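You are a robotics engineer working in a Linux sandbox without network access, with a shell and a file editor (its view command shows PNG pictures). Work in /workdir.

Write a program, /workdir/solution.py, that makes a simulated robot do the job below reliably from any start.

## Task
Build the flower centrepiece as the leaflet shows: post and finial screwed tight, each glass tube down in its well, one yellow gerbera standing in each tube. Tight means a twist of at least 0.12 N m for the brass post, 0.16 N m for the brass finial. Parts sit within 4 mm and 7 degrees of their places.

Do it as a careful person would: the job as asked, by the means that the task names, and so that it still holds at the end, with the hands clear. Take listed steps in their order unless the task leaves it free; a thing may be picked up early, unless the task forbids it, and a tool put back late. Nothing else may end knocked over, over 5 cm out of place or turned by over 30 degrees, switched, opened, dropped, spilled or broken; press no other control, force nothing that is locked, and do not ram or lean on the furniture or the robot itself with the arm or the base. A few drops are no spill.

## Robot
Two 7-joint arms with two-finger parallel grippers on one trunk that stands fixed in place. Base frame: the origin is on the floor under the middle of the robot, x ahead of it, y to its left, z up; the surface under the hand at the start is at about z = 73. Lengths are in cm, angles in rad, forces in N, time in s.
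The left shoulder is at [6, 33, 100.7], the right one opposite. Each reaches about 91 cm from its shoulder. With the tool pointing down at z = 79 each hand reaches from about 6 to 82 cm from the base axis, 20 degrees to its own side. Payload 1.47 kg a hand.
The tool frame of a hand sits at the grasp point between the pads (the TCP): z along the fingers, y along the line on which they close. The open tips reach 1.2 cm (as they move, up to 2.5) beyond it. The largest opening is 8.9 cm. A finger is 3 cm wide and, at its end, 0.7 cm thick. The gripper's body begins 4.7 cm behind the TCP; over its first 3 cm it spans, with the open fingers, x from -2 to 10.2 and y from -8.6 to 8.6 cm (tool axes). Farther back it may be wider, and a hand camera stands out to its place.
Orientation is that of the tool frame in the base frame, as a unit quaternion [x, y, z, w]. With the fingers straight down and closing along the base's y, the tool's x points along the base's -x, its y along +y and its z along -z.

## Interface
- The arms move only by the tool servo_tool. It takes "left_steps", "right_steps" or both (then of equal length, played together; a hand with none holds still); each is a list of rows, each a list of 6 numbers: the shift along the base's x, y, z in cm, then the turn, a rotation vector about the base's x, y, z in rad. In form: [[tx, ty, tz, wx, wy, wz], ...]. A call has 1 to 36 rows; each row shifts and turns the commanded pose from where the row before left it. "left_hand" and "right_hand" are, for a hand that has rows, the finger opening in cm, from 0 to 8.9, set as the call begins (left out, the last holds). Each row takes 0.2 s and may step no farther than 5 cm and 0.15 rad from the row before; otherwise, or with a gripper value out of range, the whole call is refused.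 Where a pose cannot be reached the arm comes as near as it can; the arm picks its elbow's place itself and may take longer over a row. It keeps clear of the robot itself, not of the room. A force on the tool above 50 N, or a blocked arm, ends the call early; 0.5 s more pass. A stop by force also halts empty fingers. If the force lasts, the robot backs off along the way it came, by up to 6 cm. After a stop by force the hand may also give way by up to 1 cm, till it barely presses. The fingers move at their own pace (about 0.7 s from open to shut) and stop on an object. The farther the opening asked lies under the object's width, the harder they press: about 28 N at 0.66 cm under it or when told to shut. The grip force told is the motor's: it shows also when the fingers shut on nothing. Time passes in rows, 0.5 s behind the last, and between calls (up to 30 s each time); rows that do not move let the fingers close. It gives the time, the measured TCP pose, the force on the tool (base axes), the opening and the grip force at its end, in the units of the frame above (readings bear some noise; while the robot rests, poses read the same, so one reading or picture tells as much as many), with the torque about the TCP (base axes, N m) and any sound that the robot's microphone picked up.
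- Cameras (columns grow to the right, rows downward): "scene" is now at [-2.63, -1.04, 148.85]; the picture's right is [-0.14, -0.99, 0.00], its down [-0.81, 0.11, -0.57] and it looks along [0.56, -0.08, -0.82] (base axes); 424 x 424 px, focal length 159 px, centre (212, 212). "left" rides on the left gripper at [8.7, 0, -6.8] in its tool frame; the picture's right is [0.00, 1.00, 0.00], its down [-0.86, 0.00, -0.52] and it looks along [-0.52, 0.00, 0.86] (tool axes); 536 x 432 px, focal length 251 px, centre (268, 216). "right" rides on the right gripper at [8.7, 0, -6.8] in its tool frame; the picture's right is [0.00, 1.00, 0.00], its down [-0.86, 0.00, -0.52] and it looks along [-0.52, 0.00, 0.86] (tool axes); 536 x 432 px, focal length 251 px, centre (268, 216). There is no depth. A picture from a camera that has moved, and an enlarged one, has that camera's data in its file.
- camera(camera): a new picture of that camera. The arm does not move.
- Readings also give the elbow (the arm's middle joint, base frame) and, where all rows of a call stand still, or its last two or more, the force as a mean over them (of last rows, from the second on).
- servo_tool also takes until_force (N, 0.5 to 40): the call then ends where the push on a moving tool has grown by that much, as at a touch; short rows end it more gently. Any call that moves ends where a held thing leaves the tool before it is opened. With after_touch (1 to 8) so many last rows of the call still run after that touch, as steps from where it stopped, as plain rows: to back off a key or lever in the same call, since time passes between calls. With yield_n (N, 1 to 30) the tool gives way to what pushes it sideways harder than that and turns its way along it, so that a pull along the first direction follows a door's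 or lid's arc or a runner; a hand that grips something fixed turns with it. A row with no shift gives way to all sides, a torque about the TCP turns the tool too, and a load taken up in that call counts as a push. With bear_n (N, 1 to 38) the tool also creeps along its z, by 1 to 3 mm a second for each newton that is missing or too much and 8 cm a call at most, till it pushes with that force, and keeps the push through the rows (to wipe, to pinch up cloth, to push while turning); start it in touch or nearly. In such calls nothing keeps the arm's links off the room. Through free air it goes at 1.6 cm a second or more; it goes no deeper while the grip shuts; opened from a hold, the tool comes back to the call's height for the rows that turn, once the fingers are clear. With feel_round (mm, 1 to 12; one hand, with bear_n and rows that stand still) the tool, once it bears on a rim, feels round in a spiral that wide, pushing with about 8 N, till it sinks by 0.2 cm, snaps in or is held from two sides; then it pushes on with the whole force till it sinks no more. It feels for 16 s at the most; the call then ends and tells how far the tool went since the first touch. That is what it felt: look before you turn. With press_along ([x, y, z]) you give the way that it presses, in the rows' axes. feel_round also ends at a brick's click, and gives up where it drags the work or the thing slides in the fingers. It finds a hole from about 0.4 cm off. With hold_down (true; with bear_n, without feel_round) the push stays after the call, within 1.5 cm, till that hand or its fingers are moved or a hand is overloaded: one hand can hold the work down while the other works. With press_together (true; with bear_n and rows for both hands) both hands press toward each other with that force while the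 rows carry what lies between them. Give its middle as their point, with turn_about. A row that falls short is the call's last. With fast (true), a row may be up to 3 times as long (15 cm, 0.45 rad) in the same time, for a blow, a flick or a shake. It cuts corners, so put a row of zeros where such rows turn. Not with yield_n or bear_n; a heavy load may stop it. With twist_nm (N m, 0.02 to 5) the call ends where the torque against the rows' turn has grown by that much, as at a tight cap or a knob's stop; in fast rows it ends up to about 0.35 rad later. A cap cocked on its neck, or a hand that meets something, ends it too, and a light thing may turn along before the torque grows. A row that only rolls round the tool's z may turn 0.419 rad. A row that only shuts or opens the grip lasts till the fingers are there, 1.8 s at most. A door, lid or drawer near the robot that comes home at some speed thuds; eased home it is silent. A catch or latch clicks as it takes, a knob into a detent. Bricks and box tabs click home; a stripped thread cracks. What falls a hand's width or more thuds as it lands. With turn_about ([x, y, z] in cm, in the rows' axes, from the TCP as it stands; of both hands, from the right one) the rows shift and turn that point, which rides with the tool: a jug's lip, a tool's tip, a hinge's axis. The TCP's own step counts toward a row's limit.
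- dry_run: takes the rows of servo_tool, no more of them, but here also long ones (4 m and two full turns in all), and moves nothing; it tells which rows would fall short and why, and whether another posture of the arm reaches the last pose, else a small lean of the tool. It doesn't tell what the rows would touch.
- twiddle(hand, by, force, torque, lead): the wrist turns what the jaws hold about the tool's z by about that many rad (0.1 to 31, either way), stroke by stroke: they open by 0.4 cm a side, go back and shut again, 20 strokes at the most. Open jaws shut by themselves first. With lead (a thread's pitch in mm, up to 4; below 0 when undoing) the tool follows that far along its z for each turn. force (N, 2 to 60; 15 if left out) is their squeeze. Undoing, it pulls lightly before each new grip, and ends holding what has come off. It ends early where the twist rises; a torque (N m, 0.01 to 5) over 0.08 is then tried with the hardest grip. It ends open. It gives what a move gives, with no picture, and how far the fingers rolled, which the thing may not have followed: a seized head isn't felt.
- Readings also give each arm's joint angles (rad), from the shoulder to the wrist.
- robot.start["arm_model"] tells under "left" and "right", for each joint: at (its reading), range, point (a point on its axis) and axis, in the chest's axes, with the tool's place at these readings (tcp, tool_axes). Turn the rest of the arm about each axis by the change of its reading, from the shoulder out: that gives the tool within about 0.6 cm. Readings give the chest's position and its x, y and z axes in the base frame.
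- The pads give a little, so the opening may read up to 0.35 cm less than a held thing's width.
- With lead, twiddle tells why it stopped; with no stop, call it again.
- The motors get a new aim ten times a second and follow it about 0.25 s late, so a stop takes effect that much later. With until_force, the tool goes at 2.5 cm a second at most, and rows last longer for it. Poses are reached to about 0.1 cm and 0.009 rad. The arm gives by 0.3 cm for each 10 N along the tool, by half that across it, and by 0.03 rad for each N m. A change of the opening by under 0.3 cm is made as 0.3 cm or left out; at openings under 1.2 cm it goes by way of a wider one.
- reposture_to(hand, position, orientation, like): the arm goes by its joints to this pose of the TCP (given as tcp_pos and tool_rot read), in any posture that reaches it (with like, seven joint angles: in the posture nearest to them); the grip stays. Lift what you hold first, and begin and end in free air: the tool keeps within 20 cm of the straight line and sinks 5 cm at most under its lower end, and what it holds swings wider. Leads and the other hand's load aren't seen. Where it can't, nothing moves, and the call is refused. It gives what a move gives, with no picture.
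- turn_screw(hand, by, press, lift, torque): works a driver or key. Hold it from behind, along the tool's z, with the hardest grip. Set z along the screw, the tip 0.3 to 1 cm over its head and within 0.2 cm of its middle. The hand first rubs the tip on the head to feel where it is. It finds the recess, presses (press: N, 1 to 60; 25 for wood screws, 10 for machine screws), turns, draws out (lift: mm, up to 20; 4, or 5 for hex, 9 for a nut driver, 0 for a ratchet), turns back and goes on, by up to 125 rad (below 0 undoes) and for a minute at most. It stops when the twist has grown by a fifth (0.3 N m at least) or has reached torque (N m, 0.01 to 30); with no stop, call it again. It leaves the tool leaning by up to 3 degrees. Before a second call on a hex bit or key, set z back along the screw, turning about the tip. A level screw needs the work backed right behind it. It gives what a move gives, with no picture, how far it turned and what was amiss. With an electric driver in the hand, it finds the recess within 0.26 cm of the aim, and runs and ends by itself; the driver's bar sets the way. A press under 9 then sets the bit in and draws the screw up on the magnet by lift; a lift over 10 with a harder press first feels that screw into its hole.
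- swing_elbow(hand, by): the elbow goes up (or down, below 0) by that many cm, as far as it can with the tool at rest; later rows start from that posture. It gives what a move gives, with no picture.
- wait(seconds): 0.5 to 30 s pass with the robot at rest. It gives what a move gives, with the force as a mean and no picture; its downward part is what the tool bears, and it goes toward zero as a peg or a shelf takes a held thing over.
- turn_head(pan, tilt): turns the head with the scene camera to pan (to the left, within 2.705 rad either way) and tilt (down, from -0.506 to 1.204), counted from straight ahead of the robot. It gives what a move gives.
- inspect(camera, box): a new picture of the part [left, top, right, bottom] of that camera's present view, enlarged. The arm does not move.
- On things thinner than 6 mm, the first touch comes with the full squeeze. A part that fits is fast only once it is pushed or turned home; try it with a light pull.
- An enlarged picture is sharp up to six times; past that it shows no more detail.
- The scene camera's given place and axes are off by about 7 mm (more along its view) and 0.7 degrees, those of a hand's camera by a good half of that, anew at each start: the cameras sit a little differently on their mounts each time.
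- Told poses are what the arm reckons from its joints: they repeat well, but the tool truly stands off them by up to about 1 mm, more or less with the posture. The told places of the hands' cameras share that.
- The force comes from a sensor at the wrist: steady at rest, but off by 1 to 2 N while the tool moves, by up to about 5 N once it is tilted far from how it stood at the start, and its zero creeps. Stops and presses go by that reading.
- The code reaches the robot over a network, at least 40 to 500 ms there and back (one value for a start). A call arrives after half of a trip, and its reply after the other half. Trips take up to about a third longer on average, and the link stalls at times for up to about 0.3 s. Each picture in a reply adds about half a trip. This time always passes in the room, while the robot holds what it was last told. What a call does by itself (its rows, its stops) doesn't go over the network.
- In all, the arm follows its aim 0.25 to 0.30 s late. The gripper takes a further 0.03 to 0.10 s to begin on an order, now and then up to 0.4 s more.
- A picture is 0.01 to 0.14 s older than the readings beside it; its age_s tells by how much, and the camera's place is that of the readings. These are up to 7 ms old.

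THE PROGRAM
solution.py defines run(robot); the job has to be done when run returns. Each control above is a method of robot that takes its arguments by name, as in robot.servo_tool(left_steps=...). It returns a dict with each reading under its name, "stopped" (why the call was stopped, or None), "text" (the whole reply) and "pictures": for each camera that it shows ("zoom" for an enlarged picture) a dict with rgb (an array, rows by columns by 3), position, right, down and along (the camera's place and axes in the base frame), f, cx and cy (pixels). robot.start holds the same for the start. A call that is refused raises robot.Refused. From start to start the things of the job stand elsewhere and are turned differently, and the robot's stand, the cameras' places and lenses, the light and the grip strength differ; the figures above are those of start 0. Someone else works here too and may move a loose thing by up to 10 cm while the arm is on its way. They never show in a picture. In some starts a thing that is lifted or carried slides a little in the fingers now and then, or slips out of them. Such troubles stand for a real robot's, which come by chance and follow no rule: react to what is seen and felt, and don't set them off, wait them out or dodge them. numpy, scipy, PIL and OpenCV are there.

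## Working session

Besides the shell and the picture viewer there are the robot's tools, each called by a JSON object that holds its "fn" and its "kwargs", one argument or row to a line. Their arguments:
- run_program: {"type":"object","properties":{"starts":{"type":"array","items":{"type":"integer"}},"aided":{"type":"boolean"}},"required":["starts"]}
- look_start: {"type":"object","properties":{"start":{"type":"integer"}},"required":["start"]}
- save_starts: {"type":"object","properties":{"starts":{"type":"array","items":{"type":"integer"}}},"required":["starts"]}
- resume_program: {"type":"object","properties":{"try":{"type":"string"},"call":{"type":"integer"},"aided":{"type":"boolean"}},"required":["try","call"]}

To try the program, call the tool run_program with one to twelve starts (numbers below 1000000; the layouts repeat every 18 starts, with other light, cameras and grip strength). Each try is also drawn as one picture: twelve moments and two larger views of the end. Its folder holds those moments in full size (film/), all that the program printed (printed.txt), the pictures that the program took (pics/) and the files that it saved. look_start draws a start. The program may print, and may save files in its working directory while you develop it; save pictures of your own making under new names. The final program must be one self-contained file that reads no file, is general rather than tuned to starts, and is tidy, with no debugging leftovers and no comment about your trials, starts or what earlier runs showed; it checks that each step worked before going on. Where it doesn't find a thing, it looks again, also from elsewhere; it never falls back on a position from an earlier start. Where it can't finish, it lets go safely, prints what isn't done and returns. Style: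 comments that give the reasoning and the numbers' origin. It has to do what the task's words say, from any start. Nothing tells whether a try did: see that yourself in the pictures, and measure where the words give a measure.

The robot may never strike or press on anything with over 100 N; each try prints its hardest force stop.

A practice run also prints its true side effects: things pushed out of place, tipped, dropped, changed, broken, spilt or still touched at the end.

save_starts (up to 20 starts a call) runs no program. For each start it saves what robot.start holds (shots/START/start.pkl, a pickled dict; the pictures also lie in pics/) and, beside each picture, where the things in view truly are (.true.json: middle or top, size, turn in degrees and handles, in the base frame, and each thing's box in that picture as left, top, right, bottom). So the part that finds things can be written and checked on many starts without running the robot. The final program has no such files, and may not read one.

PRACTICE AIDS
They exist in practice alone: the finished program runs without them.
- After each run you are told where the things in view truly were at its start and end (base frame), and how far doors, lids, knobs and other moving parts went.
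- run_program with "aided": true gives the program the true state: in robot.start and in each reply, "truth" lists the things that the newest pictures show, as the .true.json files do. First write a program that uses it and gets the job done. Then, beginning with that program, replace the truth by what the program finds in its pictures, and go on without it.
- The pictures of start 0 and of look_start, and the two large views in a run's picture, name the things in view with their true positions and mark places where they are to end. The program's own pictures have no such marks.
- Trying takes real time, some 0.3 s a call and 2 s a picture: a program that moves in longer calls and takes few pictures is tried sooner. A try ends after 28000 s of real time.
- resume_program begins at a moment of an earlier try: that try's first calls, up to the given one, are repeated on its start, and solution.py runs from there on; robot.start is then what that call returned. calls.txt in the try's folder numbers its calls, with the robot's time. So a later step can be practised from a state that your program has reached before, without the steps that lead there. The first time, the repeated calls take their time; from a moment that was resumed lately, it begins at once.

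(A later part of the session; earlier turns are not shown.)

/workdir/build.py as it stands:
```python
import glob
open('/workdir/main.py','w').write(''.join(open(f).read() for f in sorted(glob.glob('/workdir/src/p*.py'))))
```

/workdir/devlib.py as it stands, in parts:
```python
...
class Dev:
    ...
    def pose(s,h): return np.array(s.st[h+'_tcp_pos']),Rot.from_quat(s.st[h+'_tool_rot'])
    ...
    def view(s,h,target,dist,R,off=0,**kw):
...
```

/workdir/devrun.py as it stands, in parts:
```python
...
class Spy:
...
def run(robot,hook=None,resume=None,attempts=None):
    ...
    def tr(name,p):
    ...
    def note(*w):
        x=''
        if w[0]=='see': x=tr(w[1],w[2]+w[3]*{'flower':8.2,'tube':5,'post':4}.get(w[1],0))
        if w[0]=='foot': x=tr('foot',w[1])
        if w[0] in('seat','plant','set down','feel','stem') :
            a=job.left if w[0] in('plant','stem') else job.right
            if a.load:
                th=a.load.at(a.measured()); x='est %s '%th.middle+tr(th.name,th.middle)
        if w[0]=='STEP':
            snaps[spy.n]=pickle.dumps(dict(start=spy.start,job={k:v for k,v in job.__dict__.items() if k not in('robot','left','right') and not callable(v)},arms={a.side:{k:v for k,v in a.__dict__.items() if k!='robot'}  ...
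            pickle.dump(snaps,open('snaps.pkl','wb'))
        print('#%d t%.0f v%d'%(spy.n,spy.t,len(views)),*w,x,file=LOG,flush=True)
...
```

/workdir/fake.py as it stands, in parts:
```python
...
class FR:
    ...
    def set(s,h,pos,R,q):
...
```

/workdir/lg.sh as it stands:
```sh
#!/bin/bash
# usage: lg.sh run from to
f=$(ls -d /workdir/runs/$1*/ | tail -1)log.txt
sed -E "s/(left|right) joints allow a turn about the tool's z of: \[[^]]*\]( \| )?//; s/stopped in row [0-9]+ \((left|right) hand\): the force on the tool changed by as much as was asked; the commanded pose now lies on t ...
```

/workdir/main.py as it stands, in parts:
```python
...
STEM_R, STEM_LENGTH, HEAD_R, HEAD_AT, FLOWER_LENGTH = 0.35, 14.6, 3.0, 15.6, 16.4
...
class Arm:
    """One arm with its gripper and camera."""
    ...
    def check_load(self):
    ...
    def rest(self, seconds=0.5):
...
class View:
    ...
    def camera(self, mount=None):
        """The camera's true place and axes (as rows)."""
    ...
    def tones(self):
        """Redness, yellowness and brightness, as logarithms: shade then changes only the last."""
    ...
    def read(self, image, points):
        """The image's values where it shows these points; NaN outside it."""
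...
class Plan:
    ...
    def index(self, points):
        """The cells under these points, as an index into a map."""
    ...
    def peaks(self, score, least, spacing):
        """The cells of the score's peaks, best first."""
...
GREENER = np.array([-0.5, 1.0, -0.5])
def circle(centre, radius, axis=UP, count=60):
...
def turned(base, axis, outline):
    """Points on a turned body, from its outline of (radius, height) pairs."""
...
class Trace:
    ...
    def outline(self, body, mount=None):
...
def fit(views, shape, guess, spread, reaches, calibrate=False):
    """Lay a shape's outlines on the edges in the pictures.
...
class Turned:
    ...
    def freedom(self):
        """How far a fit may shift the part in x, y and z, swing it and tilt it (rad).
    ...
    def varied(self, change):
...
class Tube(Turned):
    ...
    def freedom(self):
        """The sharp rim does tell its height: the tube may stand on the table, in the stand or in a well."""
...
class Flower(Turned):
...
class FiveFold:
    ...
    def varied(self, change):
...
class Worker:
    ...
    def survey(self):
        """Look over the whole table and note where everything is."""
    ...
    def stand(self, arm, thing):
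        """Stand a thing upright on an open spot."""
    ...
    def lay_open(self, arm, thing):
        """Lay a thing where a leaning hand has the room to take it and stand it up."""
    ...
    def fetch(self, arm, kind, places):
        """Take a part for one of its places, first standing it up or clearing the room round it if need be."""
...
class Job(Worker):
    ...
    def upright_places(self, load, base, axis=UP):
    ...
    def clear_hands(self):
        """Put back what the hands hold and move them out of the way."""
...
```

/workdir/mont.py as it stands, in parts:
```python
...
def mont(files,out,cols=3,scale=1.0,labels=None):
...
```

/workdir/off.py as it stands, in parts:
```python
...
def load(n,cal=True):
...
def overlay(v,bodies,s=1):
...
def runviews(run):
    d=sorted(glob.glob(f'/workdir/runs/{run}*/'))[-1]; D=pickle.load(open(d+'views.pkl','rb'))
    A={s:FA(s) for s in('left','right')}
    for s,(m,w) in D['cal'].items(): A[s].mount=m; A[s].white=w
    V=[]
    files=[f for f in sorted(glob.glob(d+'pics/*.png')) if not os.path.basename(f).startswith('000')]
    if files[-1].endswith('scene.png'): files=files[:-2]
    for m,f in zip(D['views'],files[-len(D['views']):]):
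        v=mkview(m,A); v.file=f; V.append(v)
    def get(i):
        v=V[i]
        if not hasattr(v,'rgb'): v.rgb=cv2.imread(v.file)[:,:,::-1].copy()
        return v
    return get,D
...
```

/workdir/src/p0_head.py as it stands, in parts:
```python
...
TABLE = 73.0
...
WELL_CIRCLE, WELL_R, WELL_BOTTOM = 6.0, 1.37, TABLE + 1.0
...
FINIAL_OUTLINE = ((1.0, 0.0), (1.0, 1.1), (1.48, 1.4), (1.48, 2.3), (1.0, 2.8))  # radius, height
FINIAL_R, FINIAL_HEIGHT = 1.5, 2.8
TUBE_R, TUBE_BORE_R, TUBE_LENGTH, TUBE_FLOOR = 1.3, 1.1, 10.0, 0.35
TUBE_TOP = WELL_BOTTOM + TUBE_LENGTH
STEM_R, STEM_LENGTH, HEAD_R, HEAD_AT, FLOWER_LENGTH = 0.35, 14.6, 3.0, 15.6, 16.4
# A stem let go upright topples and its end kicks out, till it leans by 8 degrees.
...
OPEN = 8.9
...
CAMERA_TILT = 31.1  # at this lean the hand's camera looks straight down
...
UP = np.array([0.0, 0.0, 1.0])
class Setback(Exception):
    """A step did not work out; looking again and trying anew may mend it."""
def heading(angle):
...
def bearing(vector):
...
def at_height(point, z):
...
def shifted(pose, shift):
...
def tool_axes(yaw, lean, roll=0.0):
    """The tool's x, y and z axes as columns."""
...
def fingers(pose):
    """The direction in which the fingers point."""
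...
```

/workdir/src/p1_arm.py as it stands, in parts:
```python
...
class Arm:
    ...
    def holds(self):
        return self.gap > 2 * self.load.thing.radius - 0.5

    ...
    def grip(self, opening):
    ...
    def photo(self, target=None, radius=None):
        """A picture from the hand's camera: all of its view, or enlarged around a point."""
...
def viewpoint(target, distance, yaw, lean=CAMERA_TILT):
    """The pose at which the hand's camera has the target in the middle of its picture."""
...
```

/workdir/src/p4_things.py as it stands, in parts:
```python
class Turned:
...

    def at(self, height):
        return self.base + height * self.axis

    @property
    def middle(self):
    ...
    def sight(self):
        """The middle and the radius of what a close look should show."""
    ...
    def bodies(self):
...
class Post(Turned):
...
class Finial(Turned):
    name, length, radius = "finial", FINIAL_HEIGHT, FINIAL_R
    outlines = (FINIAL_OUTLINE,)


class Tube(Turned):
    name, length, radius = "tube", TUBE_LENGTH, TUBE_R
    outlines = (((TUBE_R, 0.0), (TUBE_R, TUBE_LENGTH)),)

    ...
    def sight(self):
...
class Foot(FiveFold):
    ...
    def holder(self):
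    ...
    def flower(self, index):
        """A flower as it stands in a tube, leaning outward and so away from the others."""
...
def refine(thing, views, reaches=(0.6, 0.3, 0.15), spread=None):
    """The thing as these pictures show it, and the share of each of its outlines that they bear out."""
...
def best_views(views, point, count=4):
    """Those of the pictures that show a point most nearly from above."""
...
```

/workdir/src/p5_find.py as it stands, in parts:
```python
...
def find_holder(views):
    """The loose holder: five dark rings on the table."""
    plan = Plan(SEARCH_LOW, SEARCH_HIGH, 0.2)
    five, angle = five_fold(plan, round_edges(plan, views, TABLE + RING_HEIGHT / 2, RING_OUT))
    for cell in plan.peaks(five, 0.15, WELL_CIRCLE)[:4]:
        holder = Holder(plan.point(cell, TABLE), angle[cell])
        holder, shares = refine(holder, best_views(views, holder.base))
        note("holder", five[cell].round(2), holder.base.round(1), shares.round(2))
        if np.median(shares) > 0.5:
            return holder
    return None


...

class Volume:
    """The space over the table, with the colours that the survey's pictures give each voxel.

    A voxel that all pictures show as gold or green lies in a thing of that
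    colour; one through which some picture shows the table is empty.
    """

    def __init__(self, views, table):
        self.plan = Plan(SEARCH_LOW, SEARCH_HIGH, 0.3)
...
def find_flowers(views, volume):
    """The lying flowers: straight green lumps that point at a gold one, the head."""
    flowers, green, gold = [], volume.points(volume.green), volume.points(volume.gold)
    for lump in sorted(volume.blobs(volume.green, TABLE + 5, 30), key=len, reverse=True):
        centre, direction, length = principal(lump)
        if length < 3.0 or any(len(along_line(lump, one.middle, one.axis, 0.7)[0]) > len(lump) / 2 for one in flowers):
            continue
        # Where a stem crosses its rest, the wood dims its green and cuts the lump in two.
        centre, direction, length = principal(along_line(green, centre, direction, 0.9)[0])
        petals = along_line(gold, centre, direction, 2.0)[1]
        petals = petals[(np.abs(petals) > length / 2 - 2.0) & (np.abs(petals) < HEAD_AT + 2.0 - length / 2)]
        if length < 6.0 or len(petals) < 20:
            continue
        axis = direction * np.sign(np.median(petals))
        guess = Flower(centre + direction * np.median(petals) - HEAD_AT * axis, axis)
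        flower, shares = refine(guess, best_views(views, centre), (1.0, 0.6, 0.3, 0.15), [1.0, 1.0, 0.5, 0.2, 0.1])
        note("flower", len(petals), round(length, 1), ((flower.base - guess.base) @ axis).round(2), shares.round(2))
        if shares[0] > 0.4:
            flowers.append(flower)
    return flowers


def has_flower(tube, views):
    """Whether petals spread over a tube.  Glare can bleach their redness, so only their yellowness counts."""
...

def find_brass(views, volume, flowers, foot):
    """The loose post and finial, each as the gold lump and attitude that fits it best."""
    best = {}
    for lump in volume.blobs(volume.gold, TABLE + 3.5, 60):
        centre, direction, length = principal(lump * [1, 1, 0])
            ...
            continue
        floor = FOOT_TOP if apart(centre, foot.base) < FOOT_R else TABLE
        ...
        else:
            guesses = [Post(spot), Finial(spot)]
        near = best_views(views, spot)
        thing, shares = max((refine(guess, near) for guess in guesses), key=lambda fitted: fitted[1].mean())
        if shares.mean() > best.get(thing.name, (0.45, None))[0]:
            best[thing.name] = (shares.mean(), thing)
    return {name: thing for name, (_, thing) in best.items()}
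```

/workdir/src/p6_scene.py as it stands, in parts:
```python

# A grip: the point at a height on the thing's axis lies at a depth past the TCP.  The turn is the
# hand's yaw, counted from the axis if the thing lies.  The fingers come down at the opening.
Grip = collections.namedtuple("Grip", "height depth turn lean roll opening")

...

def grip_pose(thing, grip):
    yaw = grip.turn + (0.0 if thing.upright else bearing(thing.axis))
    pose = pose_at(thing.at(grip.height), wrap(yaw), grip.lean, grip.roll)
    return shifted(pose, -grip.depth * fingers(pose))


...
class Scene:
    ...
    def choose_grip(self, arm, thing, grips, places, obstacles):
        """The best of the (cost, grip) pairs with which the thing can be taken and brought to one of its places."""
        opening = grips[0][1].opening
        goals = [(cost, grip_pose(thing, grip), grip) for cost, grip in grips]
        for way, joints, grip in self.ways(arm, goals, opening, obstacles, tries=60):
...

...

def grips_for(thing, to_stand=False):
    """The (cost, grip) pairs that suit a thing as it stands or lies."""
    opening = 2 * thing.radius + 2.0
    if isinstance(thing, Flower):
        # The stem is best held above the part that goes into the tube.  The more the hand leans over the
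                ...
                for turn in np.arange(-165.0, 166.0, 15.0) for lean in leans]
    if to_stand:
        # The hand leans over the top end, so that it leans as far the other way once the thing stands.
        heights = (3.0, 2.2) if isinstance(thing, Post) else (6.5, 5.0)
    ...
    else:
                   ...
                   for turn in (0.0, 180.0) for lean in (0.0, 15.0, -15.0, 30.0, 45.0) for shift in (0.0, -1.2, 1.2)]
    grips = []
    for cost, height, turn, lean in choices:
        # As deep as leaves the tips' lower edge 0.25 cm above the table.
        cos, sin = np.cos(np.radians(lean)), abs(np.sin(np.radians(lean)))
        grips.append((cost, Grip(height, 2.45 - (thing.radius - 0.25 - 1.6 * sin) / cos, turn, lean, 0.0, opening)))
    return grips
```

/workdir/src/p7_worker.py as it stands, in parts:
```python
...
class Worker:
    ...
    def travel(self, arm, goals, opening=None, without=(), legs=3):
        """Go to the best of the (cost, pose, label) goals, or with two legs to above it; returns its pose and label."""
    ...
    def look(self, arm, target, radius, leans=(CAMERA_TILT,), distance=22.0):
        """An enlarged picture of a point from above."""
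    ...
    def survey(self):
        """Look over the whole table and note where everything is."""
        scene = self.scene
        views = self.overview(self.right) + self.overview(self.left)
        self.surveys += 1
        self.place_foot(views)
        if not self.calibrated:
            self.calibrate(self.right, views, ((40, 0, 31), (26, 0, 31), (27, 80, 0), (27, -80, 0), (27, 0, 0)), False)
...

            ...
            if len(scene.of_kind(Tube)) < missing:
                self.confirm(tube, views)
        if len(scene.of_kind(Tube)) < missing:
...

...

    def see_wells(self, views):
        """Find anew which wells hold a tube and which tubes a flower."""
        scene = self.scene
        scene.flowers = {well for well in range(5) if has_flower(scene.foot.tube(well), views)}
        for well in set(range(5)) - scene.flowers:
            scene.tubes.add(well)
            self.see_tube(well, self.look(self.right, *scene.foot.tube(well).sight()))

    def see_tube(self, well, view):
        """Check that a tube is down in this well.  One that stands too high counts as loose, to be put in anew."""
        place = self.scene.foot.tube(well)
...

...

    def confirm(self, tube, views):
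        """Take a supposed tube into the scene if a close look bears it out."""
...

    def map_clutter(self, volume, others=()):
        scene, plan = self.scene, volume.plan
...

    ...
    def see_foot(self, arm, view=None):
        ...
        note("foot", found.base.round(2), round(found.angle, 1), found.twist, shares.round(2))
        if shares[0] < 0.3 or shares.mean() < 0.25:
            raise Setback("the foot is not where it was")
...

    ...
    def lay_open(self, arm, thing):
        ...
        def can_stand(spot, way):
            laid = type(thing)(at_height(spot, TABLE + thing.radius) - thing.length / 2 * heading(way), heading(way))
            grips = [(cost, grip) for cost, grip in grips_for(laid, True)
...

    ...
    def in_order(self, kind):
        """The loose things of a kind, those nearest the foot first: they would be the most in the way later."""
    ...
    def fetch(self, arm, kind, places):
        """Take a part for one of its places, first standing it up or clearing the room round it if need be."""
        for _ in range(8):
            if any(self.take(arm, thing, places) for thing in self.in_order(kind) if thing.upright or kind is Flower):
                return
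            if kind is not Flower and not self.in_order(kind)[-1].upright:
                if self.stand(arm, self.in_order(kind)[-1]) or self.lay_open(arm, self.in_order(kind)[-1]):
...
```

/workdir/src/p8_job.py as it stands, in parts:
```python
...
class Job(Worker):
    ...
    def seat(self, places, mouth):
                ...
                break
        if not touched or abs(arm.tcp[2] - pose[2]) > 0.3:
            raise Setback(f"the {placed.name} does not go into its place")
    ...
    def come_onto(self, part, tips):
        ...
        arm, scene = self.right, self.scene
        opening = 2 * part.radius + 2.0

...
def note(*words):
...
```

```bash
cd /workdir && ls runs/024_start29/pics | wc -l; ls runs/024_start29/pics | tail -5;  ls runs/024_start29/pics | head -8; python3 -c "
import pickle,main;D=pickle.load(open('runs/024_start29/views.pkl','rb'));print(len(D['views']),[v['call'] for v in D['views']][:4],[v['call'] for v in D['views']][-4:])"; tail -3 runs/024_start29/calls.txt | cut -c1-200; grep -h -E "^#[0-9]+ .* (seat|set down) " runs/02[2-4]*/log.txt | python3 -c "
import sys,re,numpy as np
for l in sys.stdin:
    m=re.search(r'est \[(.*?)\] TRUE \[(.*?)\] yaw \S+ tilt (\d+)',l)
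    if m:
        e=np.array(m[1].split(),float); t=np.array(m[2].split(','),float); d=t-e
        if (abs(d[2])>0.2 and abs(d[2]-0.8)>0.1) or int(m[3]) not in (0,1,90): print(l[:170].strip(), d.round(2))
"
```

```text
388
991_right.png
994_right.json
994_right.png
999_left.json
999_left.png
000_left.json
000_left.png
000_right.json
000_right.png
000_scene.json
000_scene.png
011_right.json
011_right.png
189 [9, 12, 15, 18] [970, 974, 979, 984]
988 1841.5 s reposture_to
989 1841.9 s camera
990 1842.4 s camera
#261 t424 v44 seat True [ 0.06 -0.01 -0.16] [-0.7  0.1 -0.1] est [54.74 -6.77 80.14] TRUE [55.0, -6.3, 81.1] yaw 50.0 tilt 0 z [80.3, 81.9] [0.26 0.47 0.96]
#328 t556 v52 seat True [0.05 0.1  0.3 ] [ 0.   0.1 -0.9] est [ 58.49 -15.77  84.2 ] TRUE [58.5, -15.8, 84.2] yaw 131.0 tilt 5 z [82.6, 85.8] [ 0.01 -0.03  0.  ]
#523 t1083 v87 seat True [0.02 0.01 0.28] [0.3 0.1 0.1] est [ 43.25 -14.86  79.28] TRUE [43.2, -14.9, 79.0] yaw 165.0 tilt 1 z [74.0, 84.0] [-0.05 -0.04 -0.28]
#526 t1088 v87 seat True [0.06 0.03 0.29] [ 0.4  0.1 -0.2] est [ 43.29 -14.84  79.29] TRUE [43.2, -14.9, 79.0] yaw 165.0 tilt 1 z [74.0, 84.1] [-0.09 -0.06 -0.29]
#529 t1108 v87 seat True [-0.04  0.05  0.28] [ 0.4  0.3 -0.3] est [ 43.21 -14.83  79.28] TRUE [43.2, -14.8, 79.0] yaw 167.0 tilt 0 z [74.0, 84.0] [-0.01  0.03 -0.28]
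#532 t1113 v87 seat True [-0.01  0.07  0.29] [ 0.1  0.2 -0.4] est [ 43.23 -14.81  79.29] TRUE [43.2, -14.8, 79.0] yaw 167.0 tilt 1 z [74.0, 84.0] [-0.03  0.01 -0.29]
#801 t1544 v142 seat True [0.04 0.03 1.24] [ 3.2  2.9 -0.6] est [ 53.56 -10.28  80.24] TRUE [53.5, -10.4, 79.9] yaw -20.0 tilt 5 z [74.8, 85.0] [-0.06 -0.12 -0.34]
#804 t1548 v142 seat True [ 0.01 -0.02  1.  ] [ 3.2  3.  -0.3] est [ 53.55 -10.33  80.  ] TRUE [53.5, -10.4, 79.7] yaw -20.0 tilt 5 z [74.5, 84.8] [-0.05 -0.07 -0.3 ]
#807 t1557 v142 seat True [0.32 0.08 0.35] [-0.6  0.8  0.1] est [ 53.67 -10.31  79.35] TRUE [53.6, -10.5, 79.0] yaw -19.0 tilt 1 z [74.0, 84.1] [-0.07 -0.19 -0.35]
#810 t1562 v142 seat True [0.31 0.09 0.34] [-0.5  0.8 -0.1] est [ 53.67 -10.29  79.34] TRUE [53.5, -10.5, 79.0] yaw -18.0 tilt 1 z [74.0, 84.1] [-0.17 -0.21 -0.34]
#816 t1573 v142 set down stopped in row 9 (right hand): the force on the tool changed by as much as was asked; the commanded pose now lies on the row's line, as far along [ 0.1  -0.26 -0.33]
```

```bash
cd /workdir && sed -i "s#files=\[f for f in sorted(glob.glob(d+'pics/\*.png')) if#files=[f for f in sorted(glob.glob(d+'pics/*.png'),key=lambda f:int(os.path.basename(f).split('_')[0])) if#" off.py && sed -i "s/^jobs=.*/jobs=[]/; s/^for r in ('024_start19.*/for r in ('024_start29',):/" t10.py && OMP_NUM_THREADS=1 python3 t10.py; grep -l -E "^#523 t1083" runs/02[2-4]*/log.txt; grep -B8 -E "^#523 t1083" runs/02[2-4]*/log.txt | cut -c1-220 | grep -E "see|grip"; cat runs/024_start19/printed.txt | tail -12 | cut -c1-250
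```

```text
('024_start29', (0, 18)) fl 5 297/14/0.0/0.9,0.8 204/15/0.0/0.9,0.8 87/15/-0.0/0.9,0.6 146/15/0.0/0.9,0.8 185/14/0.0/0.9,0.8 | 0.52:0.69
('024_start29', (34, 52)) fl 5 238/15/-0.0/0.9,0.7 130/15/0.1/0.9,0.8 165/15/0.1/0.9,0.8 182/15/0.1/0.9,0.8 217/15/-0.1/1.0,0.6 | 0.52:0.69
('024_start29', (115, 133)) fl 2 274/15/0.1/0.9,0.8 214/15/0.1/0.9,0.6 | 
('024_start29', (142, 160)) fl 2 95/15/0.0/0.9,0.6 189/15/0.0/0.9,0.8 | 0.16:0.29
('024_start29', (165, 183)) fl 2 131/15/0.1/0.9,0.8 172/15/0.1/0.9,0.8 | 0.16:0.17
runs/024_start28/log.txt
runs/024_start28/log.txt-#502 t1048 v85 see tube [ 64.99 -19.36  72.98] [-0. -0.  1.]  [1.] TRUE [64.9, -19.4, 78.0] yaw 166.0 tilt 0 z [73.0, 83.0]
runs/024_start28/log.txt-#502 t1048 v85 grip tube [7.6  2.45 0.   0.   0.   4.6 ] 
runs/024_start28/log.txt-#506 t1053 v86 see tube [ 64.98 -19.37  73.  ] [-0. -0.  1.]  [0.88] TRUE [64.9, -19.4, 78.0] yaw 166.0 tilt 0 z [73.0, 83.0]
runs/024_start28/log.txt-#513 t1064 v86 gripped 2.54 [-0.    0.08  0.  ] [0.1 0.4 0.2] 
Setback: the finial slipped out of the fingers.
Setback: the fingers did not close on the finial.
Setback: the finial is not where it was.
Not done: finial on the post, finial tight, tube 1, tube 2, tube 3, tube 4, tube 5, flower 1, flower 2, flower 3, flower 4, flower 5, last look.
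calls 465 pictures 98 time 724 cpu 53
```

```bash
cd /workdir && W=330 ./lg.sh 024_start28 516 537; grep -h -E "feel 3" runs/02*/log.txt | cut -c1-260; grep -h "stem \[" runs/024_start2[3467]/log.txt | cut -c1-80 | awk '{print $5,$6,$7,$8,$9,$10}' | tr '\n' ';'
```

```text
#517 t1070 v87 foot [ 47.49 -19.11  73.  ] 63.8 -0.5363552260331277 [0.93 0.15 0.46 0.25 0.54 0.73 0.71 0.71 0.88 0.85 0.82] TRUE [47.5, -19.1, 74.5] yaw -8.0 tilt 0 z [73.0, 76.1]
#523 t1083 v87 seat True [0.02 0.01 0.28] [0.3 0.1 0.1] est [ 43.25 -14.86  79.28] TRUE [43.2, -14.9, 79.0] yaw 165.0 tilt 1 z [74.0, 84.0]
#524 t1085 v87 feel 2 None [0.08 0.05 0.28] [-1.8 -0.8  6.7] est [ 43.29 -14.83  79.28] TRUE [43.2, -14.9, 79.0] yaw 165.0 tilt 1 z [74.0, 84.0]
#526 t1088 v87 seat True [0.06 0.03 0.29] [ 0.4  0.1 -0.2] est [ 43.29 -14.84  79.29] TRUE [43.2, -14.9, 79.0] yaw 165.0 tilt 1 z [74.0, 84.1]
   #527 servo_tool: the right tool went since the first touch: [-0.11, 0.02, -0.03]
#527 t1105 v87 feel 3 None [-0.04  0.07  0.28] [0.3 0.1 2.3] est [ 43.21 -14.8   79.28] TRUE [43.2, -14.8, 79.0] yaw 165.0 tilt 0 z [74.0, 84.0]
#529 t1108 v87 seat True [-0.04  0.05  0.28] [ 0.4  0.3 -0.3] est [ 43.21 -14.83  79.28] TRUE [43.2, -14.8, 79.0] yaw 167.0 tilt 0 z [74.0, 84.0]
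#530 t1110 v87 feel 2 None [-0.01  0.11  0.28] [-0.7 -1.2  5.7] est [ 43.24 -14.79  79.28] TRUE [43.2, -14.8, 79.0] yaw 167.0 tilt 1 z [74.0, 84.0]
#532 t1113 v87 seat True [-0.01  0.07  0.29] [ 0.1  0.2 -0.4] est [ 43.23 -14.81  79.29] TRUE [43.2, -14.8, 79.0] yaw 167.0 tilt 1 z [74.0, 84.0]
#536 t1117 v88 tube in well 1 [-0.09 -0.03 -0.01] [0.92] 
#536 t1117 v88 STEP tube 3 
#527 t1105 v87 feel 3 None [-0.04  0.07  0.28] [0.3 0.1 2.3] est [ 43.21 -14.8   79.28] TRUE [43.2, -14.8, 79.0] yaw 165.0 tilt 0 z [74.0, 84.0]
#805 t1554 v142 feel 3 stopped in row 5 (right hand): it sank and bears again, or is held from two sides; the commanded pose is now the measured one [0.29 0.03 0.36] [-0.4  1.1  0.4] est [ 53.64 -10.36  79.36] TRUE [53.5, -10.5, 79.0] yaw -19.0 tilt 2 z [74.0,
[-0.05 -0.11 -0.01] [[0.52 0.54]] est;[ 0.24 -0.01 -0.01] [[0.54 0.56]];[ 0.05 0.01 -0.01] [[0.52 0.54]];[-0.22 -0.14 0.02] [[0.54 0.54]] est;[-0.04 -0.02 -0.02] [[0.52 0.54]] est;[ 0.14 0.06 -0.02] [[0.65 0.56]];[ 0.18 0.13 -0.02] [[0.62 0.52]];[ 0.12 0.17 -0.02] [[0.56 0.73]];[ 0.1 -0.04 -0. ] [[0.5;[ 0.06 -0.1 0. ] [[0.6;[-0.21 0.12 0.01] [[0.56 0.67]] est;[ 0. -0.18 0.01] [[0.5 0.52]];[ 0.05 -0.25 0.02] [[0.6 0.52]];[ 0.18 0.07 -0.02] [[0.77 0.54]];[ 0.17 -0.18 -0. ] [[0.5;[-0.05 0.12 -0.03] [[0.62 0.54]] est;[ 0.08 0.17 -0.03] [[0.65 0.52]];[ 0.08 0.06 -0.01] [[0.52 0.52]];[ 0.05 0.26 -0.02] [[0.52 0.54]];[ 0.14 0.02 -0.01] [[0.54 0.56]];
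```

```bash
cd /workdir && cat > t10.py <<'E'
from off import *
import re
ims=[]
for run in ('024_start23','024_start26','024_start29'):
    get,D=runviews(run)
    L=[l for l in open(sorted(glob.glob(f'runs/{run}*/log.txt'))[-1]) if 'see flower' in l]
    for l in (L[:4] if run[-1]!='9' else L[-2:]):
        i=int(re.search(r' v(\d+)',l)[1])-1; a=re.findall(r'\[([^\]]*)\]',l); f=Flower(np.array(a[0].split(),float),np.array(a[1].split(),float))
        v=get(i)
        def shape(x):
            g=f.varied(x); r=STEM_R+x[5]
            return [(turned(g.base,g.axis,((r,0),(r,e))),GREENER) for e in (14.0,1.0)]
        x,sh=fit([v],shape,np.zeros(6),f.freedom()+[0.2],(0.6,0.3,0.15)); print(run,i,x.round(3),sh.round(2))
        if len(ims)<2 or run[-1]=='9':
            im=overlay(v,shape(x),2); ims.append(im)
mont(ims,'view/a.png',2,0.75)
E
python3 t10.py
```

```text
024_start23 75 [ 0.078  0.012  0.     0.001  0.    -0.068] [[0.94 0.9 ]]
024_start23 76 [ 0.08   0.064  0.     0.009 -0.    -0.067] [[0.94 0.83]]
024_start23 80 [ 0.08  -0.008  0.     0.002  0.    -0.068] [[0.96 0.83]]
024_start23 81 [-0.02  -0.01   0.001 -0.002 -0.001 -0.061] [[0.88 0.79]]
024_start26 77 [ 0.078  0.043  0.     0.003 -0.    -0.067] [[0.98 0.88]]
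024_start26 78 [ 0.09  -0.271 -0.     0.001  0.    -0.055] [[0.85 0.81]]
024_start26 82 [-0.021  0.042  0.     0.008  0.    -0.07 ] [[0.98 0.85]]
024_start26 83 [ 0.092 -0.048  0.001  0.003 -0.    -0.052] [[0.88 0.81]]
024_start29 113 [-0.071 -0.043  0.    -0.001  0.    -0.071] [[0.98 0.83]]
024_start29 114 [ 0.032  0.283  0.    -0.    -0.    -0.076] [[0.75 0.81]]
```

View /workdir/view/a.png

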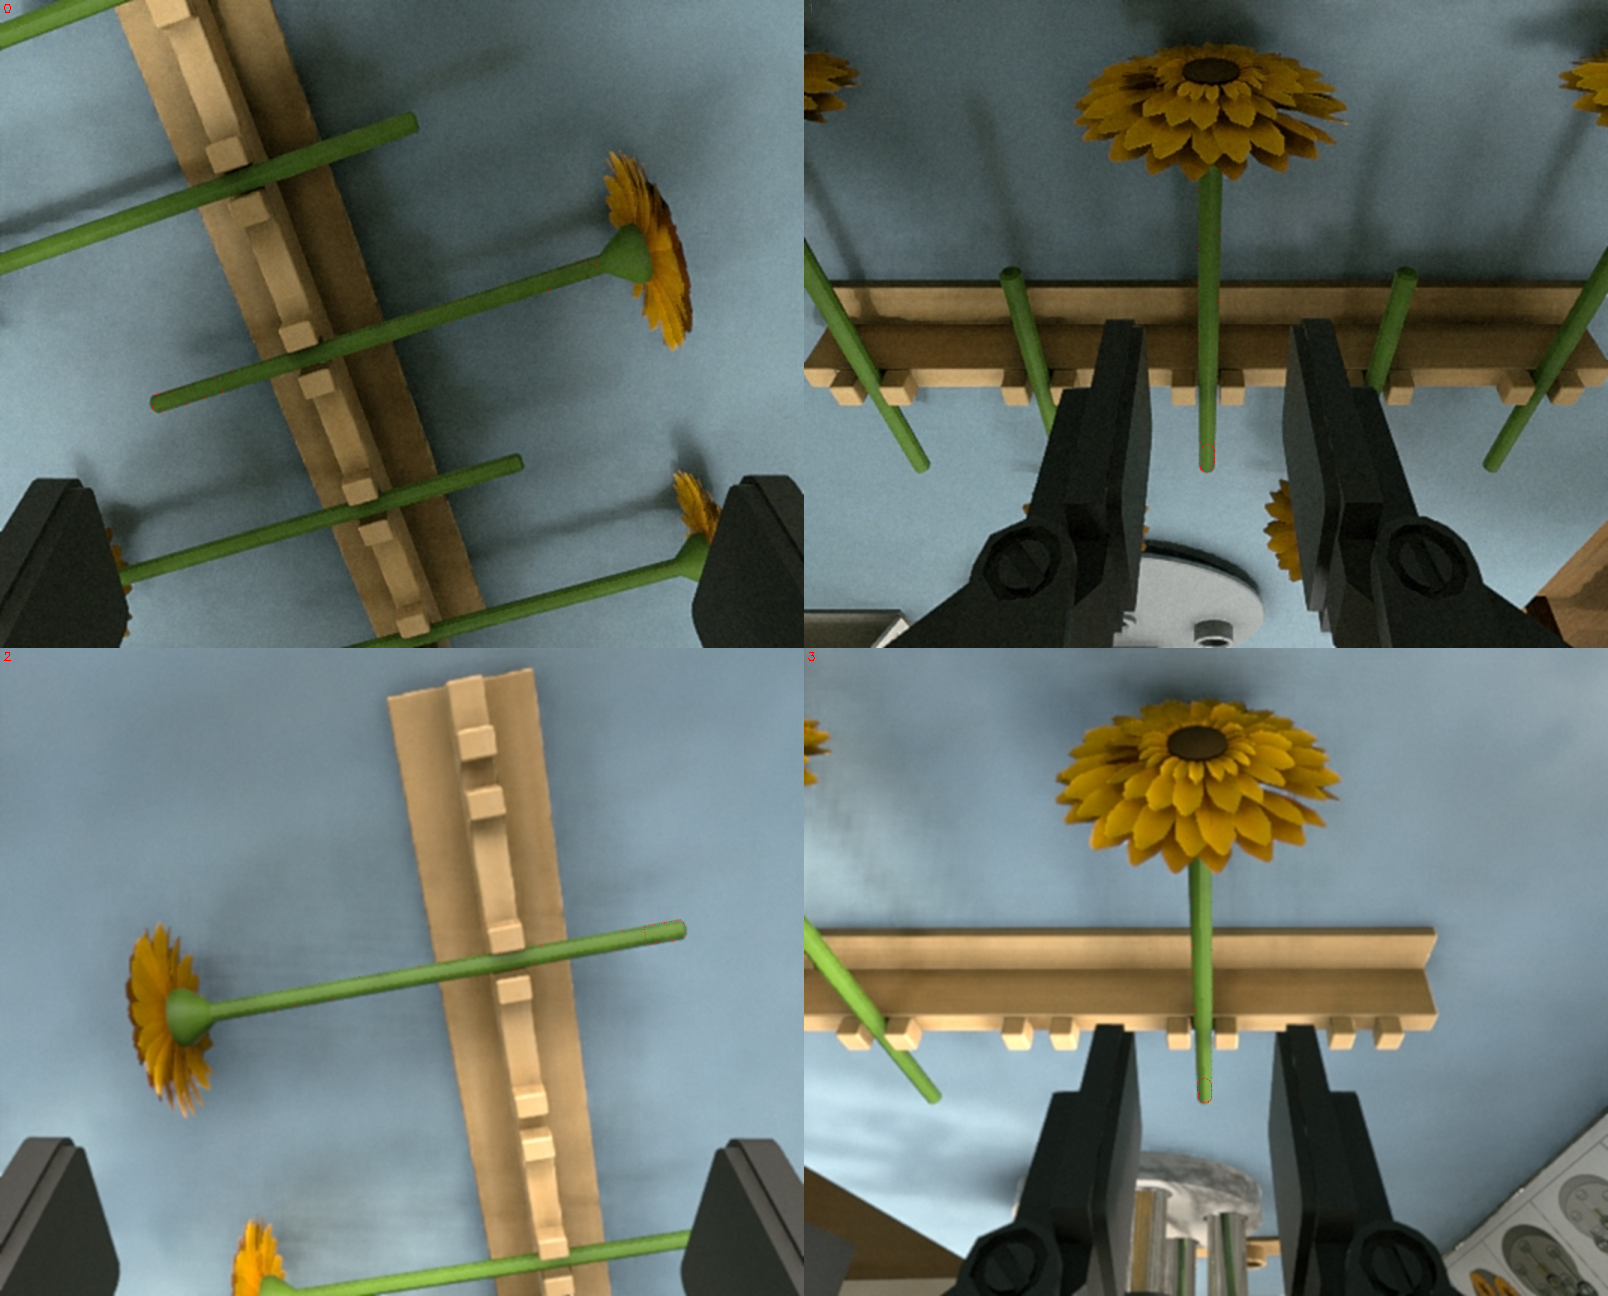

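```bash
cd /workdir && grep -h -A0 "gripped 0\." runs/024_start2[3467]/log.txt | awk '{print $5}' | tr '\n' ' '; python3 - <<'E'
def sub(p,*pairs):
    s=open(p).read()
    for a,b in pairs:
        assert s.count(a)==1,(p,a,s.count(a))
        s=s.replace(a,b)
    open(p,'w').write(s)
sub('src/p0_head.py',('= 0.35, 14.6, 3.0, 15.6, 16.4','= 0.29, 14.6, 3.0, 15.6, 16.4'),
 ('FINIAL_R, FINIAL_HEIGHT = 1.5, 2.8','FINIAL_R, FINIAL_BAND, FINIAL_HEIGHT = 1.5, 1.85, 2.8  # the band is its widest part'))
sub('src/p1_arm.py',('return self.gap > 2 * self.load.thing.radius - 0.5','return self.gap > self.load.thing.radius'))
sub('src/p4_things.py',
('''    def at(self, height):
        return self.base + height * self.axis

''','''    @classmethod
    def resting(cls, spot, axis):
        """The part with its middle over a spot and its lowest point at that spot's height."""
        thing = cls(spot - axis * cls.length / 2, axis)
        return cls(thing.base + (spot[2] - thing.lowest()) * UP, axis)

    def at(self, height):
        return self.base + height * self.axis

    def lowest(self):
        return min(body[:, 2].min() for body in self.bodies())

    def end_for_end(self):
        return type(self)(self.at(self.length), -self.axis)

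'''),
('''    outlines = (FINIAL_OUTLINE,)
''','''    outlines = (FINIAL_OUTLINE,)

    def freedom(self):
        """A fallen finial may lean on something."""
        return super().freedom() if self.upright else [1.0, 1.0, 0.05, 0.3, 0.1]
'''))
sub('src/p5_find.py',('plan.peaks(five, 0.15, WELL_CIRCLE)[:4]:','plan.peaks(five, 0.25, WELL_CIRCLE):  # it scores 0.5 to 0.6, and nothing else above 0.2'),
('''        note("holder", five[cell].round(2), holder.base.round(1), shares.round(2))
''',''),
('''        note("flower", len(petals), round(length, 1), ((flower.base - guess.base) @ axis).round(2), shares.round(2))
''',''),
('''class Volume:''','''def openness(tube, view):
    """How much of a lying tube's top end shows as a dark ring from along its axis, as only the open end does."""
    brightness = view.tones()[..., 2].copy()
    shares = []
    for along, aside in itertools.product(np.arange(-0.3, 0.31, 0.1), np.arange(-0.15, 0.16, 0.05)):
        end = tube.at(TUBE_LENGTH + along) + aside * np.cross(UP, tube.axis)
        inside, wall, outside = (view.read(brightness, circle(end, radius, tube.axis))
                                 for radius in (TUBE_BORE_R - 0.2, (TUBE_BORE_R + TUBE_R) / 2, TUBE_R + 0.2))
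        shares.append(np.mean(wall < np.minimum(inside, outside) - 0.15))
    return max(shares)


class Volume:'''),
('''def find_brass(''','''def finial_attitudes(spot):
    """The ways a finial can rest: upright, on its head, on its band, or on the band's edge and one of its ends."""
    axes = [heading(way) * np.cos(rise) + UP * np.sin(rise)
            for rise in np.radians([0.0, 19.0, -44.0]) for way in np.arange(0.0, 360.0, 30.0)]
    return [Finial.resting(spot, axis) for axis in [UP, -UP] + axes]


def best_fit(guesses, views):
    """The one of these guesses that the pictures bear out best, refined, and its share of matched outline."""
    best = (None, 0.0)
    for guess in guesses:
        thing, shares = refine(guess, views)
        best = max(best, (thing, shares.mean()), key=lambda fitted: fitted[1])
        if best[1] > 0.9:
            break
    return best


def find_brass('''),
('''            guesses = [Post(spot), Finial(spot)]
        near = best_views(views, spot)
        thing, shares = max((refine(guess, near) for guess in guesses), key=lambda fitted: fitted[1].mean())
        if shares.mean() > best.get(thing.name, (0.45, None))[0]:
            best[thing.name] = (shares.mean(), thing)
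''','''            guesses = [Post(spot)] + finial_attitudes(spot)[:14]
        thing, share = best_fit(guesses, best_views(views, spot))
        if share > best.get(thing and thing.name, (0.45, None))[0]:
            best[thing.name] = (share, thing)
'''))
sub('src/p6_scene.py',
('''# A grip: the point at a height on the thing's axis lies at a depth past the TCP.  The turn is the
# hand's yaw, counted from the axis if the thing lies.  The fingers come down at the opening.
Grip = collections.namedtuple("Grip", "height depth turn lean roll opening")''',
'''# A grip: the point at a height on the thing's axis lies at a depth past the TCP, and by the offset toward the
# camera.  The turn is the hand's yaw, counted from the axis if the thing lies.  The fingers come down at the opening.
Grip = collections.namedtuple("Grip", "height depth turn lean roll opening offset", defaults=[0.0])'''),
('return shifted(pose, -grip.depth * fingers(pose))','return shifted(pose, -tool_axes(*pose[3:]) @ [grip.offset, 0.0, grip.depth])'),
('''        opening = grips[0][1].opening
        goals''','''        opening = opening_for(thing)
        goals'''),
('''def grip_pose(''','''def opening_for(part):
    return 2 * part.radius + 2.0


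def grip_pose('''),
('''def grips_for(thing, to_stand=False):
    """The (cost, grip) pairs that suit a thing as it stands or lies."""
    opening = 2 * thing.radius + 2.0
''','''def low_grip(thing, height, turn, lean, offset=0.0, clear=0.25):
    """A grip on a fallen thing, as deep as leaves the tips' lower edge just clear of what it lies on."""
    cos, sin = np.cos(np.radians(lean)), np.sin(np.radians(lean))
    room = thing.at(height)[2] - thing.lowest() - clear - 1.6 * abs(sin) - offset * sin
    return Grip(height, 2.45 - room / cos, turn, lean, 0.0, opening_for(thing), offset)


def fallen_finial_grips(finial, to_stand):
    """Grips on its band with a corner of the pads, from which the hand can turn it upright, or else level."""
    rise = (90.0 if to_stand else 0.0) - np.degrees(np.arcsin(finial.axis[2]))
    on_its_head = finial.axis[2] < -0.9
    grips = []
    for turn in np.arange(0.0, 360.0, 30.0) if on_its_head else (0.0, 180.0):
        for lean in np.arange(-35.0, 66.0, 5.0):
            # Near the table the camera bounds the lean one way, and the wrist the other.
            ends = [lean + rise, lean - rise] if on_its_head else [lean + rise * np.cos(np.radians(turn))]
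            offset = -0.55 if lean > 0 else 0.7 if on_its_head else 0.15
            grips += [(max(abs(lean - 10), abs(end - 10)) / 40, low_grip(finial, FINIAL_BAND, turn, lean, offset))
                      for end in ends if -38.0 < end < 66.0]
    return grips


def grips_for(thing, to_stand=False):
    """The (cost, grip) pairs that suit a thing as it stands or lies."""
    opening = opening_for(thing)
'''),
('''    if to_stand:
        # The hand''','''    if isinstance(thing, Finial):
        return fallen_finial_grips(thing, to_stand)
    if to_stand:
        # The hand'''),
('''    grips = []
    for cost, height, turn, lean in choices:
        # As deep as leaves the tips' lower edge 0.25 cm above the table.
        cos, sin = np.cos(np.radians(lean)), abs(np.sin(np.radians(lean)))
        grips.append((cost, Grip(height, 2.45 - (thing.radius - 0.25 - 1.6 * sin) / cos, turn, lean, 0.0, opening)))
    return grips''','''    return [(cost + extra, low_grip(thing, *choice, clear=clear))
            for cost, *choice in choices for extra, clear in ((0.0, 0.25), (2.0, 0.55))]'''))
s=open('src/p7_worker.py').read()
a=s.index('    def see_wells'); b=s.index('    def see_tube')
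s=s[:a]+'''    def see_wells(self, views):
        """Find which tubes hold a flower, and whether a well that was thought empty holds a tube."""
        scene = self.scene
        scene.flowers = {well for well in scene.tubes if has_flower(scene.foot.tube(well), views)}
        for well in set(range(5)) - scene.tubes:
            # Only from the side does a tube's rim stand clear of the holder's ring.
            scene.tubes.add(well)
            self.see_tube(well, self.look(self.right, *scene.foot.tube(well).sight(), leans=(0.0, 60.0)))

'''+s[b:]
a=s.index('    def confirm'); b=s.index('    def map_clutter')
s=s[:a]+'''    def confirm(self, tube):
        """Take a supposed tube into the scene if close looks bear it out."""
        arm = self.left if tube.middle[1] > 15.0 else self.right
        try:
            tube, shares = refine(tube, [self.look(arm, *tube.sight())])
        except Setback:
            return
        note("confirm", tube.base.round(2), tube.upright, shares.round(2))
        if tube.upright:
            if shares.mean() > 0.7:  # a tube's rim matches by 0.85 and more, a socket of the stand by 0.5
                self.scene.loose.append(tube)
        elif shares.mean() > 0.5:
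            ends = [tube, tube.end_for_end()]
            scores = [self.see_end(arm, one) for one in ends]
            note("ends", tube.middle.round(1), tube.axis.round(2), scores)
            if max(scores) > 0.3:
                self.scene.loose.append(ends[int(np.argmax(scores))])

    def see_end(self, arm, tube):
        """How open a lying tube's top end looks; undecided if no camera gets there."""
        end = tube.at(TUBE_LENGTH)
        goals = [(abs(turn) / 20 + back / 10 + rank, viewpoint(end, 26.0 + back, bearing(tube.axis) + turn + about, lean), None)
                 for turn in (0.0, 20.0, -20.0) for back in (0.0, 8.0)
                 for rank, (about, lean) in enumerate(((0.0, -15.0), (180.0, 75.0), (0.0, -5.0)))]
        try:
            self.travel(arm, goals, OPEN)
        except Setback:
            return 0.4
        return openness(tube, arm.photo(end, 3.0))

    def examine(self, finial):
        """Find from above and from the side which way up the finial is."""
        views = [self.look(self.right, *finial.sight(), leans) for leans in ((CAMERA_TILT,), (0.0, 60.0))]
        found, share = best_fit(finial_attitudes(at_height(finial.middle, finial.lowest())), views)
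        note("examine", found and found.middle.round(2), found and found.axis.round(2), round(share, 2))
        if share < 0.4:
            raise Setback("the finial is not where it was")
        self.scene.loose[self.scene.loose.index(finial)] = found

'''+s[b:]
s=s.replace('self.confirm(tube, views)','self.confirm(tube)')
open('src/p7_worker.py','w').write(s)
sub('src/p7_worker.py',
('''        if shares[0] < 0.3 or shares.mean() < 0.25:''','''        if np.sort(shares)[-4:].mean() < 0.4:  # the hand's load and the tubes hide many of the edges'''),
('''        for _ in range(8):
            if any(''','''        for _ in range(8):
            if kind is Finial:
                self.examine(self.in_order(kind)[0])
            if any('''),
('''        scene = self.scene
        target, radius = thing.sight()
''','''        scene = self.scene
        if not grips_for(thing, to_stand):
            return False
        target, radius = thing.sight()
'''),
('''laid = type(thing)(at_height(spot, TABLE + thing.radius) - thing.length / 2 * heading(way), heading(way))''','''laid = thing.resting(spot, heading(way))'''))
sub('src/p8_job.py',
('''        if not touched or abs(arm.tcp[2] - pose[2]) > 0.3:''','''        # A part that has slid in the fingers bears early.  It is safe to let go once it is well past the mouth.
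        if not touched or not -0.3 < arm.tcp[2] - pose[2] < 0.7 * (mouth - placed.base[2]):'''))
s=open('src/p8_job.py').read()
s=s.replace('2 * part.radius + 2.0','opening_for(part)')
open('src/p8_job.py','w').write(s)
E
python3 build.py; cat devsol.py; cat fake.py | head -60
```

```text
0.6  0.6  0.6  0.6  0.57  0.6  0.6  0.6  0.6  0.6  0.6  0.55  0.6  0.6  0.6  0.59  0.59  0.59  0.59  0.59 import sys; sys.path.insert(0,'/workdir')
import devrun
def run(robot): devrun.run(robot, attempts=3)
"""Offline kinematic rehearsal of the job with the surveyed scenes."""
from off import *
import main, copy, warnings; warnings.simplefilter('ignore')
ST=pickle.load(open('shots/0/start.pkl','rb'))
def ik(chain,q,pos,R):
    for _ in range(200):
        tcp,tool,pts,ax=chain.forward(q); e=np.r_[(pos-tcp)/100,Rotation.from_matrix(R@tool.T).as_rotvec()]
        if abs(e).max()<2e-4: break
        J=np.r_[np.cross(ax,tcp-pts).T/100,ax.T]; d=J.T@np.linalg.solve(J@J.T+1e-4*np.eye(6),e); q=q+d*min(1,.2/abs(d).max())
    return q
class FR:
    Refused=KeyError
    def __init__(s):
        s.start=ST; s.st={k:v for k,v in ST.items() if k.startswith(('left_','right_'))}; s.ch={h:Chain(ST,h) for h in('left','right')}; s.n=0
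    def set(s,h,pos,R,q):
        s.st[h+'_tcp_pos']=pos; s.st[h+'_tool_rot']=Rotation.from_matrix(R).as_quat(); s.st[h+'_joint angles']=q
    def rep(s,**k): s.n+=1; return dict(s.st,**{'stopped':None,**k})
    def servo_tool(s,**k):
        for h in('left','right'):
            if h+'_steps' in k:
                pos=np.array(s.st[h+'_tcp_pos']); R=Rotation.from_quat(s.st[h+'_tool_rot']).as_matrix(); q=np.array(s.st[h+'_joint angles'])
                for r in k[h+'_steps']:
                    assert np.linalg.norm(r[:3])<=5 and np.linalg.norm(r[3:])<=.15,r
                    pos=pos+r[:3]; R=Rotation.from_rotvec(r[3:]).as_matrix()@R; q=ik(s.ch[h],q,pos,R)
                s.set(h,pos,R,q)
                if h+'_hand' in k: s.st[h+'_finger_gap']=k[h+'_hand'] or s.width
                if k.get('until_force')==4.0 and h=='right': s.st[h+'_tcp_pos']=pos+[0,0,.6]; return s.rep(stopped='touch')
        return s.rep()
    def wait(s,**k): return s.rep()
    def twiddle(s,**k): return s.rep(stopped='rose to the torque')
    def reposture_to(s,hand,position,orientation,like):
        R=Rotation.from_quat(orientation).as_matrix(); s.set(hand,np.array(position),R,ik(s.ch[hand],np.array(like),np.array(position),R)); return s.rep()
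class FJ(Job):
    def __init__(s,n):
        super().__init__(FR()); s.n=n
        for a in(s.left,s.right): a.photo=lambda *a,**k:None
    def survey(s):
        if s.surveys: raise SystemExit
        s.surveys=1
        F,things,plan,bare,h=pickle.load(open(f'scenes/{s.n}.pkl','rb')); s.scene.foot=F; s.scene.loose=things
        class V: pass
        V.plan=plan; V.ground=lambda t:(bare,h); s.map_clutter(V)
    def see(s,t,v): s.robot.width=2*t.radius; return t
    def see_foot(s,a,v=None): pass
    def look_at_holder(s): s.look(s.right,at_height(s.scene.foot.base,POST_TOP),9,distance=26.); return 0
    def wrench(s,p,t): s.lift_off(p); return True
    def see_stem(s): pass
def note(*w):
    if w[0]=='grip': out.append('%s(%.1f,%d,%d,%d)'%(w[1][:2],w[2][0],*w[2][2:5]))
    if w[0]=='plant': out.append('>%d'%w[3][3])
    if w[0]=='set down': out.append('v')
main.note=note; main.has_flower=lambda t,v:True; main.refine=lambda t,v:(t,np.ones(1))
if __name__=='__main__':
  for n in ([int(a) for a in sys.argv[1:]] or starts()[:18]):
    out=[]; t=time.time(); j=FJ(n)
    try: j.build()
    except SystemExit: pass
    print(n,' '.join(out),'t=%.0f calls=%d'%(time.time()-t,j.robot.n),flush=True)
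```

```bash
cd /workdir && sed -i 's/= 0.29, 14.6/= 0.3, 14.6/' src/p0_head.py && sed -i 's/return self.gap > self.load.thing.radius$/return self.gap > max(2 * self.load.thing.radius - 0.5, self.load.thing.radius)/' src/p1_arm.py && python3 build.py && python3 - <<'E'
s=open('devrun.py').read()
s=s.replace("""        if w[0]=='foot': x=""","""        if w[0] in('examine','ends') and w[1] is not None: x=tr({'examine':'finial','ends':'tube'}[w[0]],w[1])
        if w[0]=='head' and job.scene.foot and spy.truth and not job.left.load and job.surveyed:
            x=' '.join('(%.1f,%.1f t%d)'%(*(np.array(t['centre'][:2])-job.scene.foot.base[:2]),t['tilt']) for t in spy.truth if 'gerbera' in t['name'] and t['tilt']<45)
        if w[0]=='foot': x=""")
open('devrun.py','w').write(s)
E
cat > drops.py <<'E'
"""Dev experiments: drop things on purpose and let the program recover."""
import os,re,numpy as np, main
from main import *
def seed(): 
    m=re.search(r'start(\d+)',os.getcwd()); return int(m[1]) if m else int(abs(hash(os.getcwd()))%1000)
def drop(arm):
    arm.grip(min(arm.gap+1.5,OPEN)); arm.rest(1.0); arm.grip(0.0); arm.check_load()
def loop(kinds):
    def hook(job,spy,note):
        rng=np.random.default_rng(int(spy.start['left_tcp_pos'][0]*1000)+int(spy.start['pictures']['left']['f']*100))
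        def build():
            todo=list(kinds); fails=0
            while todo and fails<3:
                try:
                    if not job.surveyed:
                        job.clear_hands(); job.survey(); job.surveyed=True
                    kind=getattr(main,todo[0]); arm=job.right
                    note('STEP',todo[0])
                    keep=job.in_order(kind)
                    lying=[t for t in keep if not t.upright]
                    if kind is Tube and lying:
                        if not (job.stand(arm,lying[0]) or job.lay_open(arm,lying[0])): raise Setback('no room')
                        fails=0; continue
                    job.fetch(arm,kind,lambda load: job.upright_places(load,at_height(job.scene.foot.base,90.)))
                    todo.pop(0); fails=-1
                    if not todo: job.clear_hands(); break
                    arm.rise(rng.uniform(5,12))
                    arm.go(arm.pose+[0,0,0,0,rng.uniform(0,25),rng.uniform(-10,10)])
                    drop(arm)
                except Setback as e:
                    main.print('Setback',e); job.surveyed=False; fails+=1
        job.build=build
    return hook
def inject(plan):
    """plan: list of (kind name, nth take of that kind, cm of path after which it drops)"""
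    def hook(job,spy,note):
        count={}; state=dict(left=None)
        take=job.take
        def take2(arm,thing,*a,**k):
            ok=take(arm,thing,*a,**k)
            if ok:
                count[thing.name]=count.get(thing.name,0)+1
                state['left']=next((d for n,i,d in plan if n==thing.name and i==count[thing.name]),None)
            return ok
        job.take=take2
        go=Arm.go
        def go2(arm,goal,**o):
            if arm.load and state['left'] is not None:
                d=np.linalg.norm(goal[:3]-arm.pose[:3])
                if d>state['left']:
                    go(arm,arm.pose+(goal-arm.pose)*state['left']/d,**o); state['left']=None; note('DROP',arm.load.thing.name,arm.pose.round(1)); drop(arm)
                state['left']-=d
            go(arm,goal,**o)
        Arm.go=go2
    return hook
E
cat > solution.py <<'E'
import sys; sys.path.insert(0,'/workdir')
import devrun, drops
def run(robot): devrun.run(robot, drops.loop(['Finial']*4+['Tube']*3))
E
```

```text
(no output)
```

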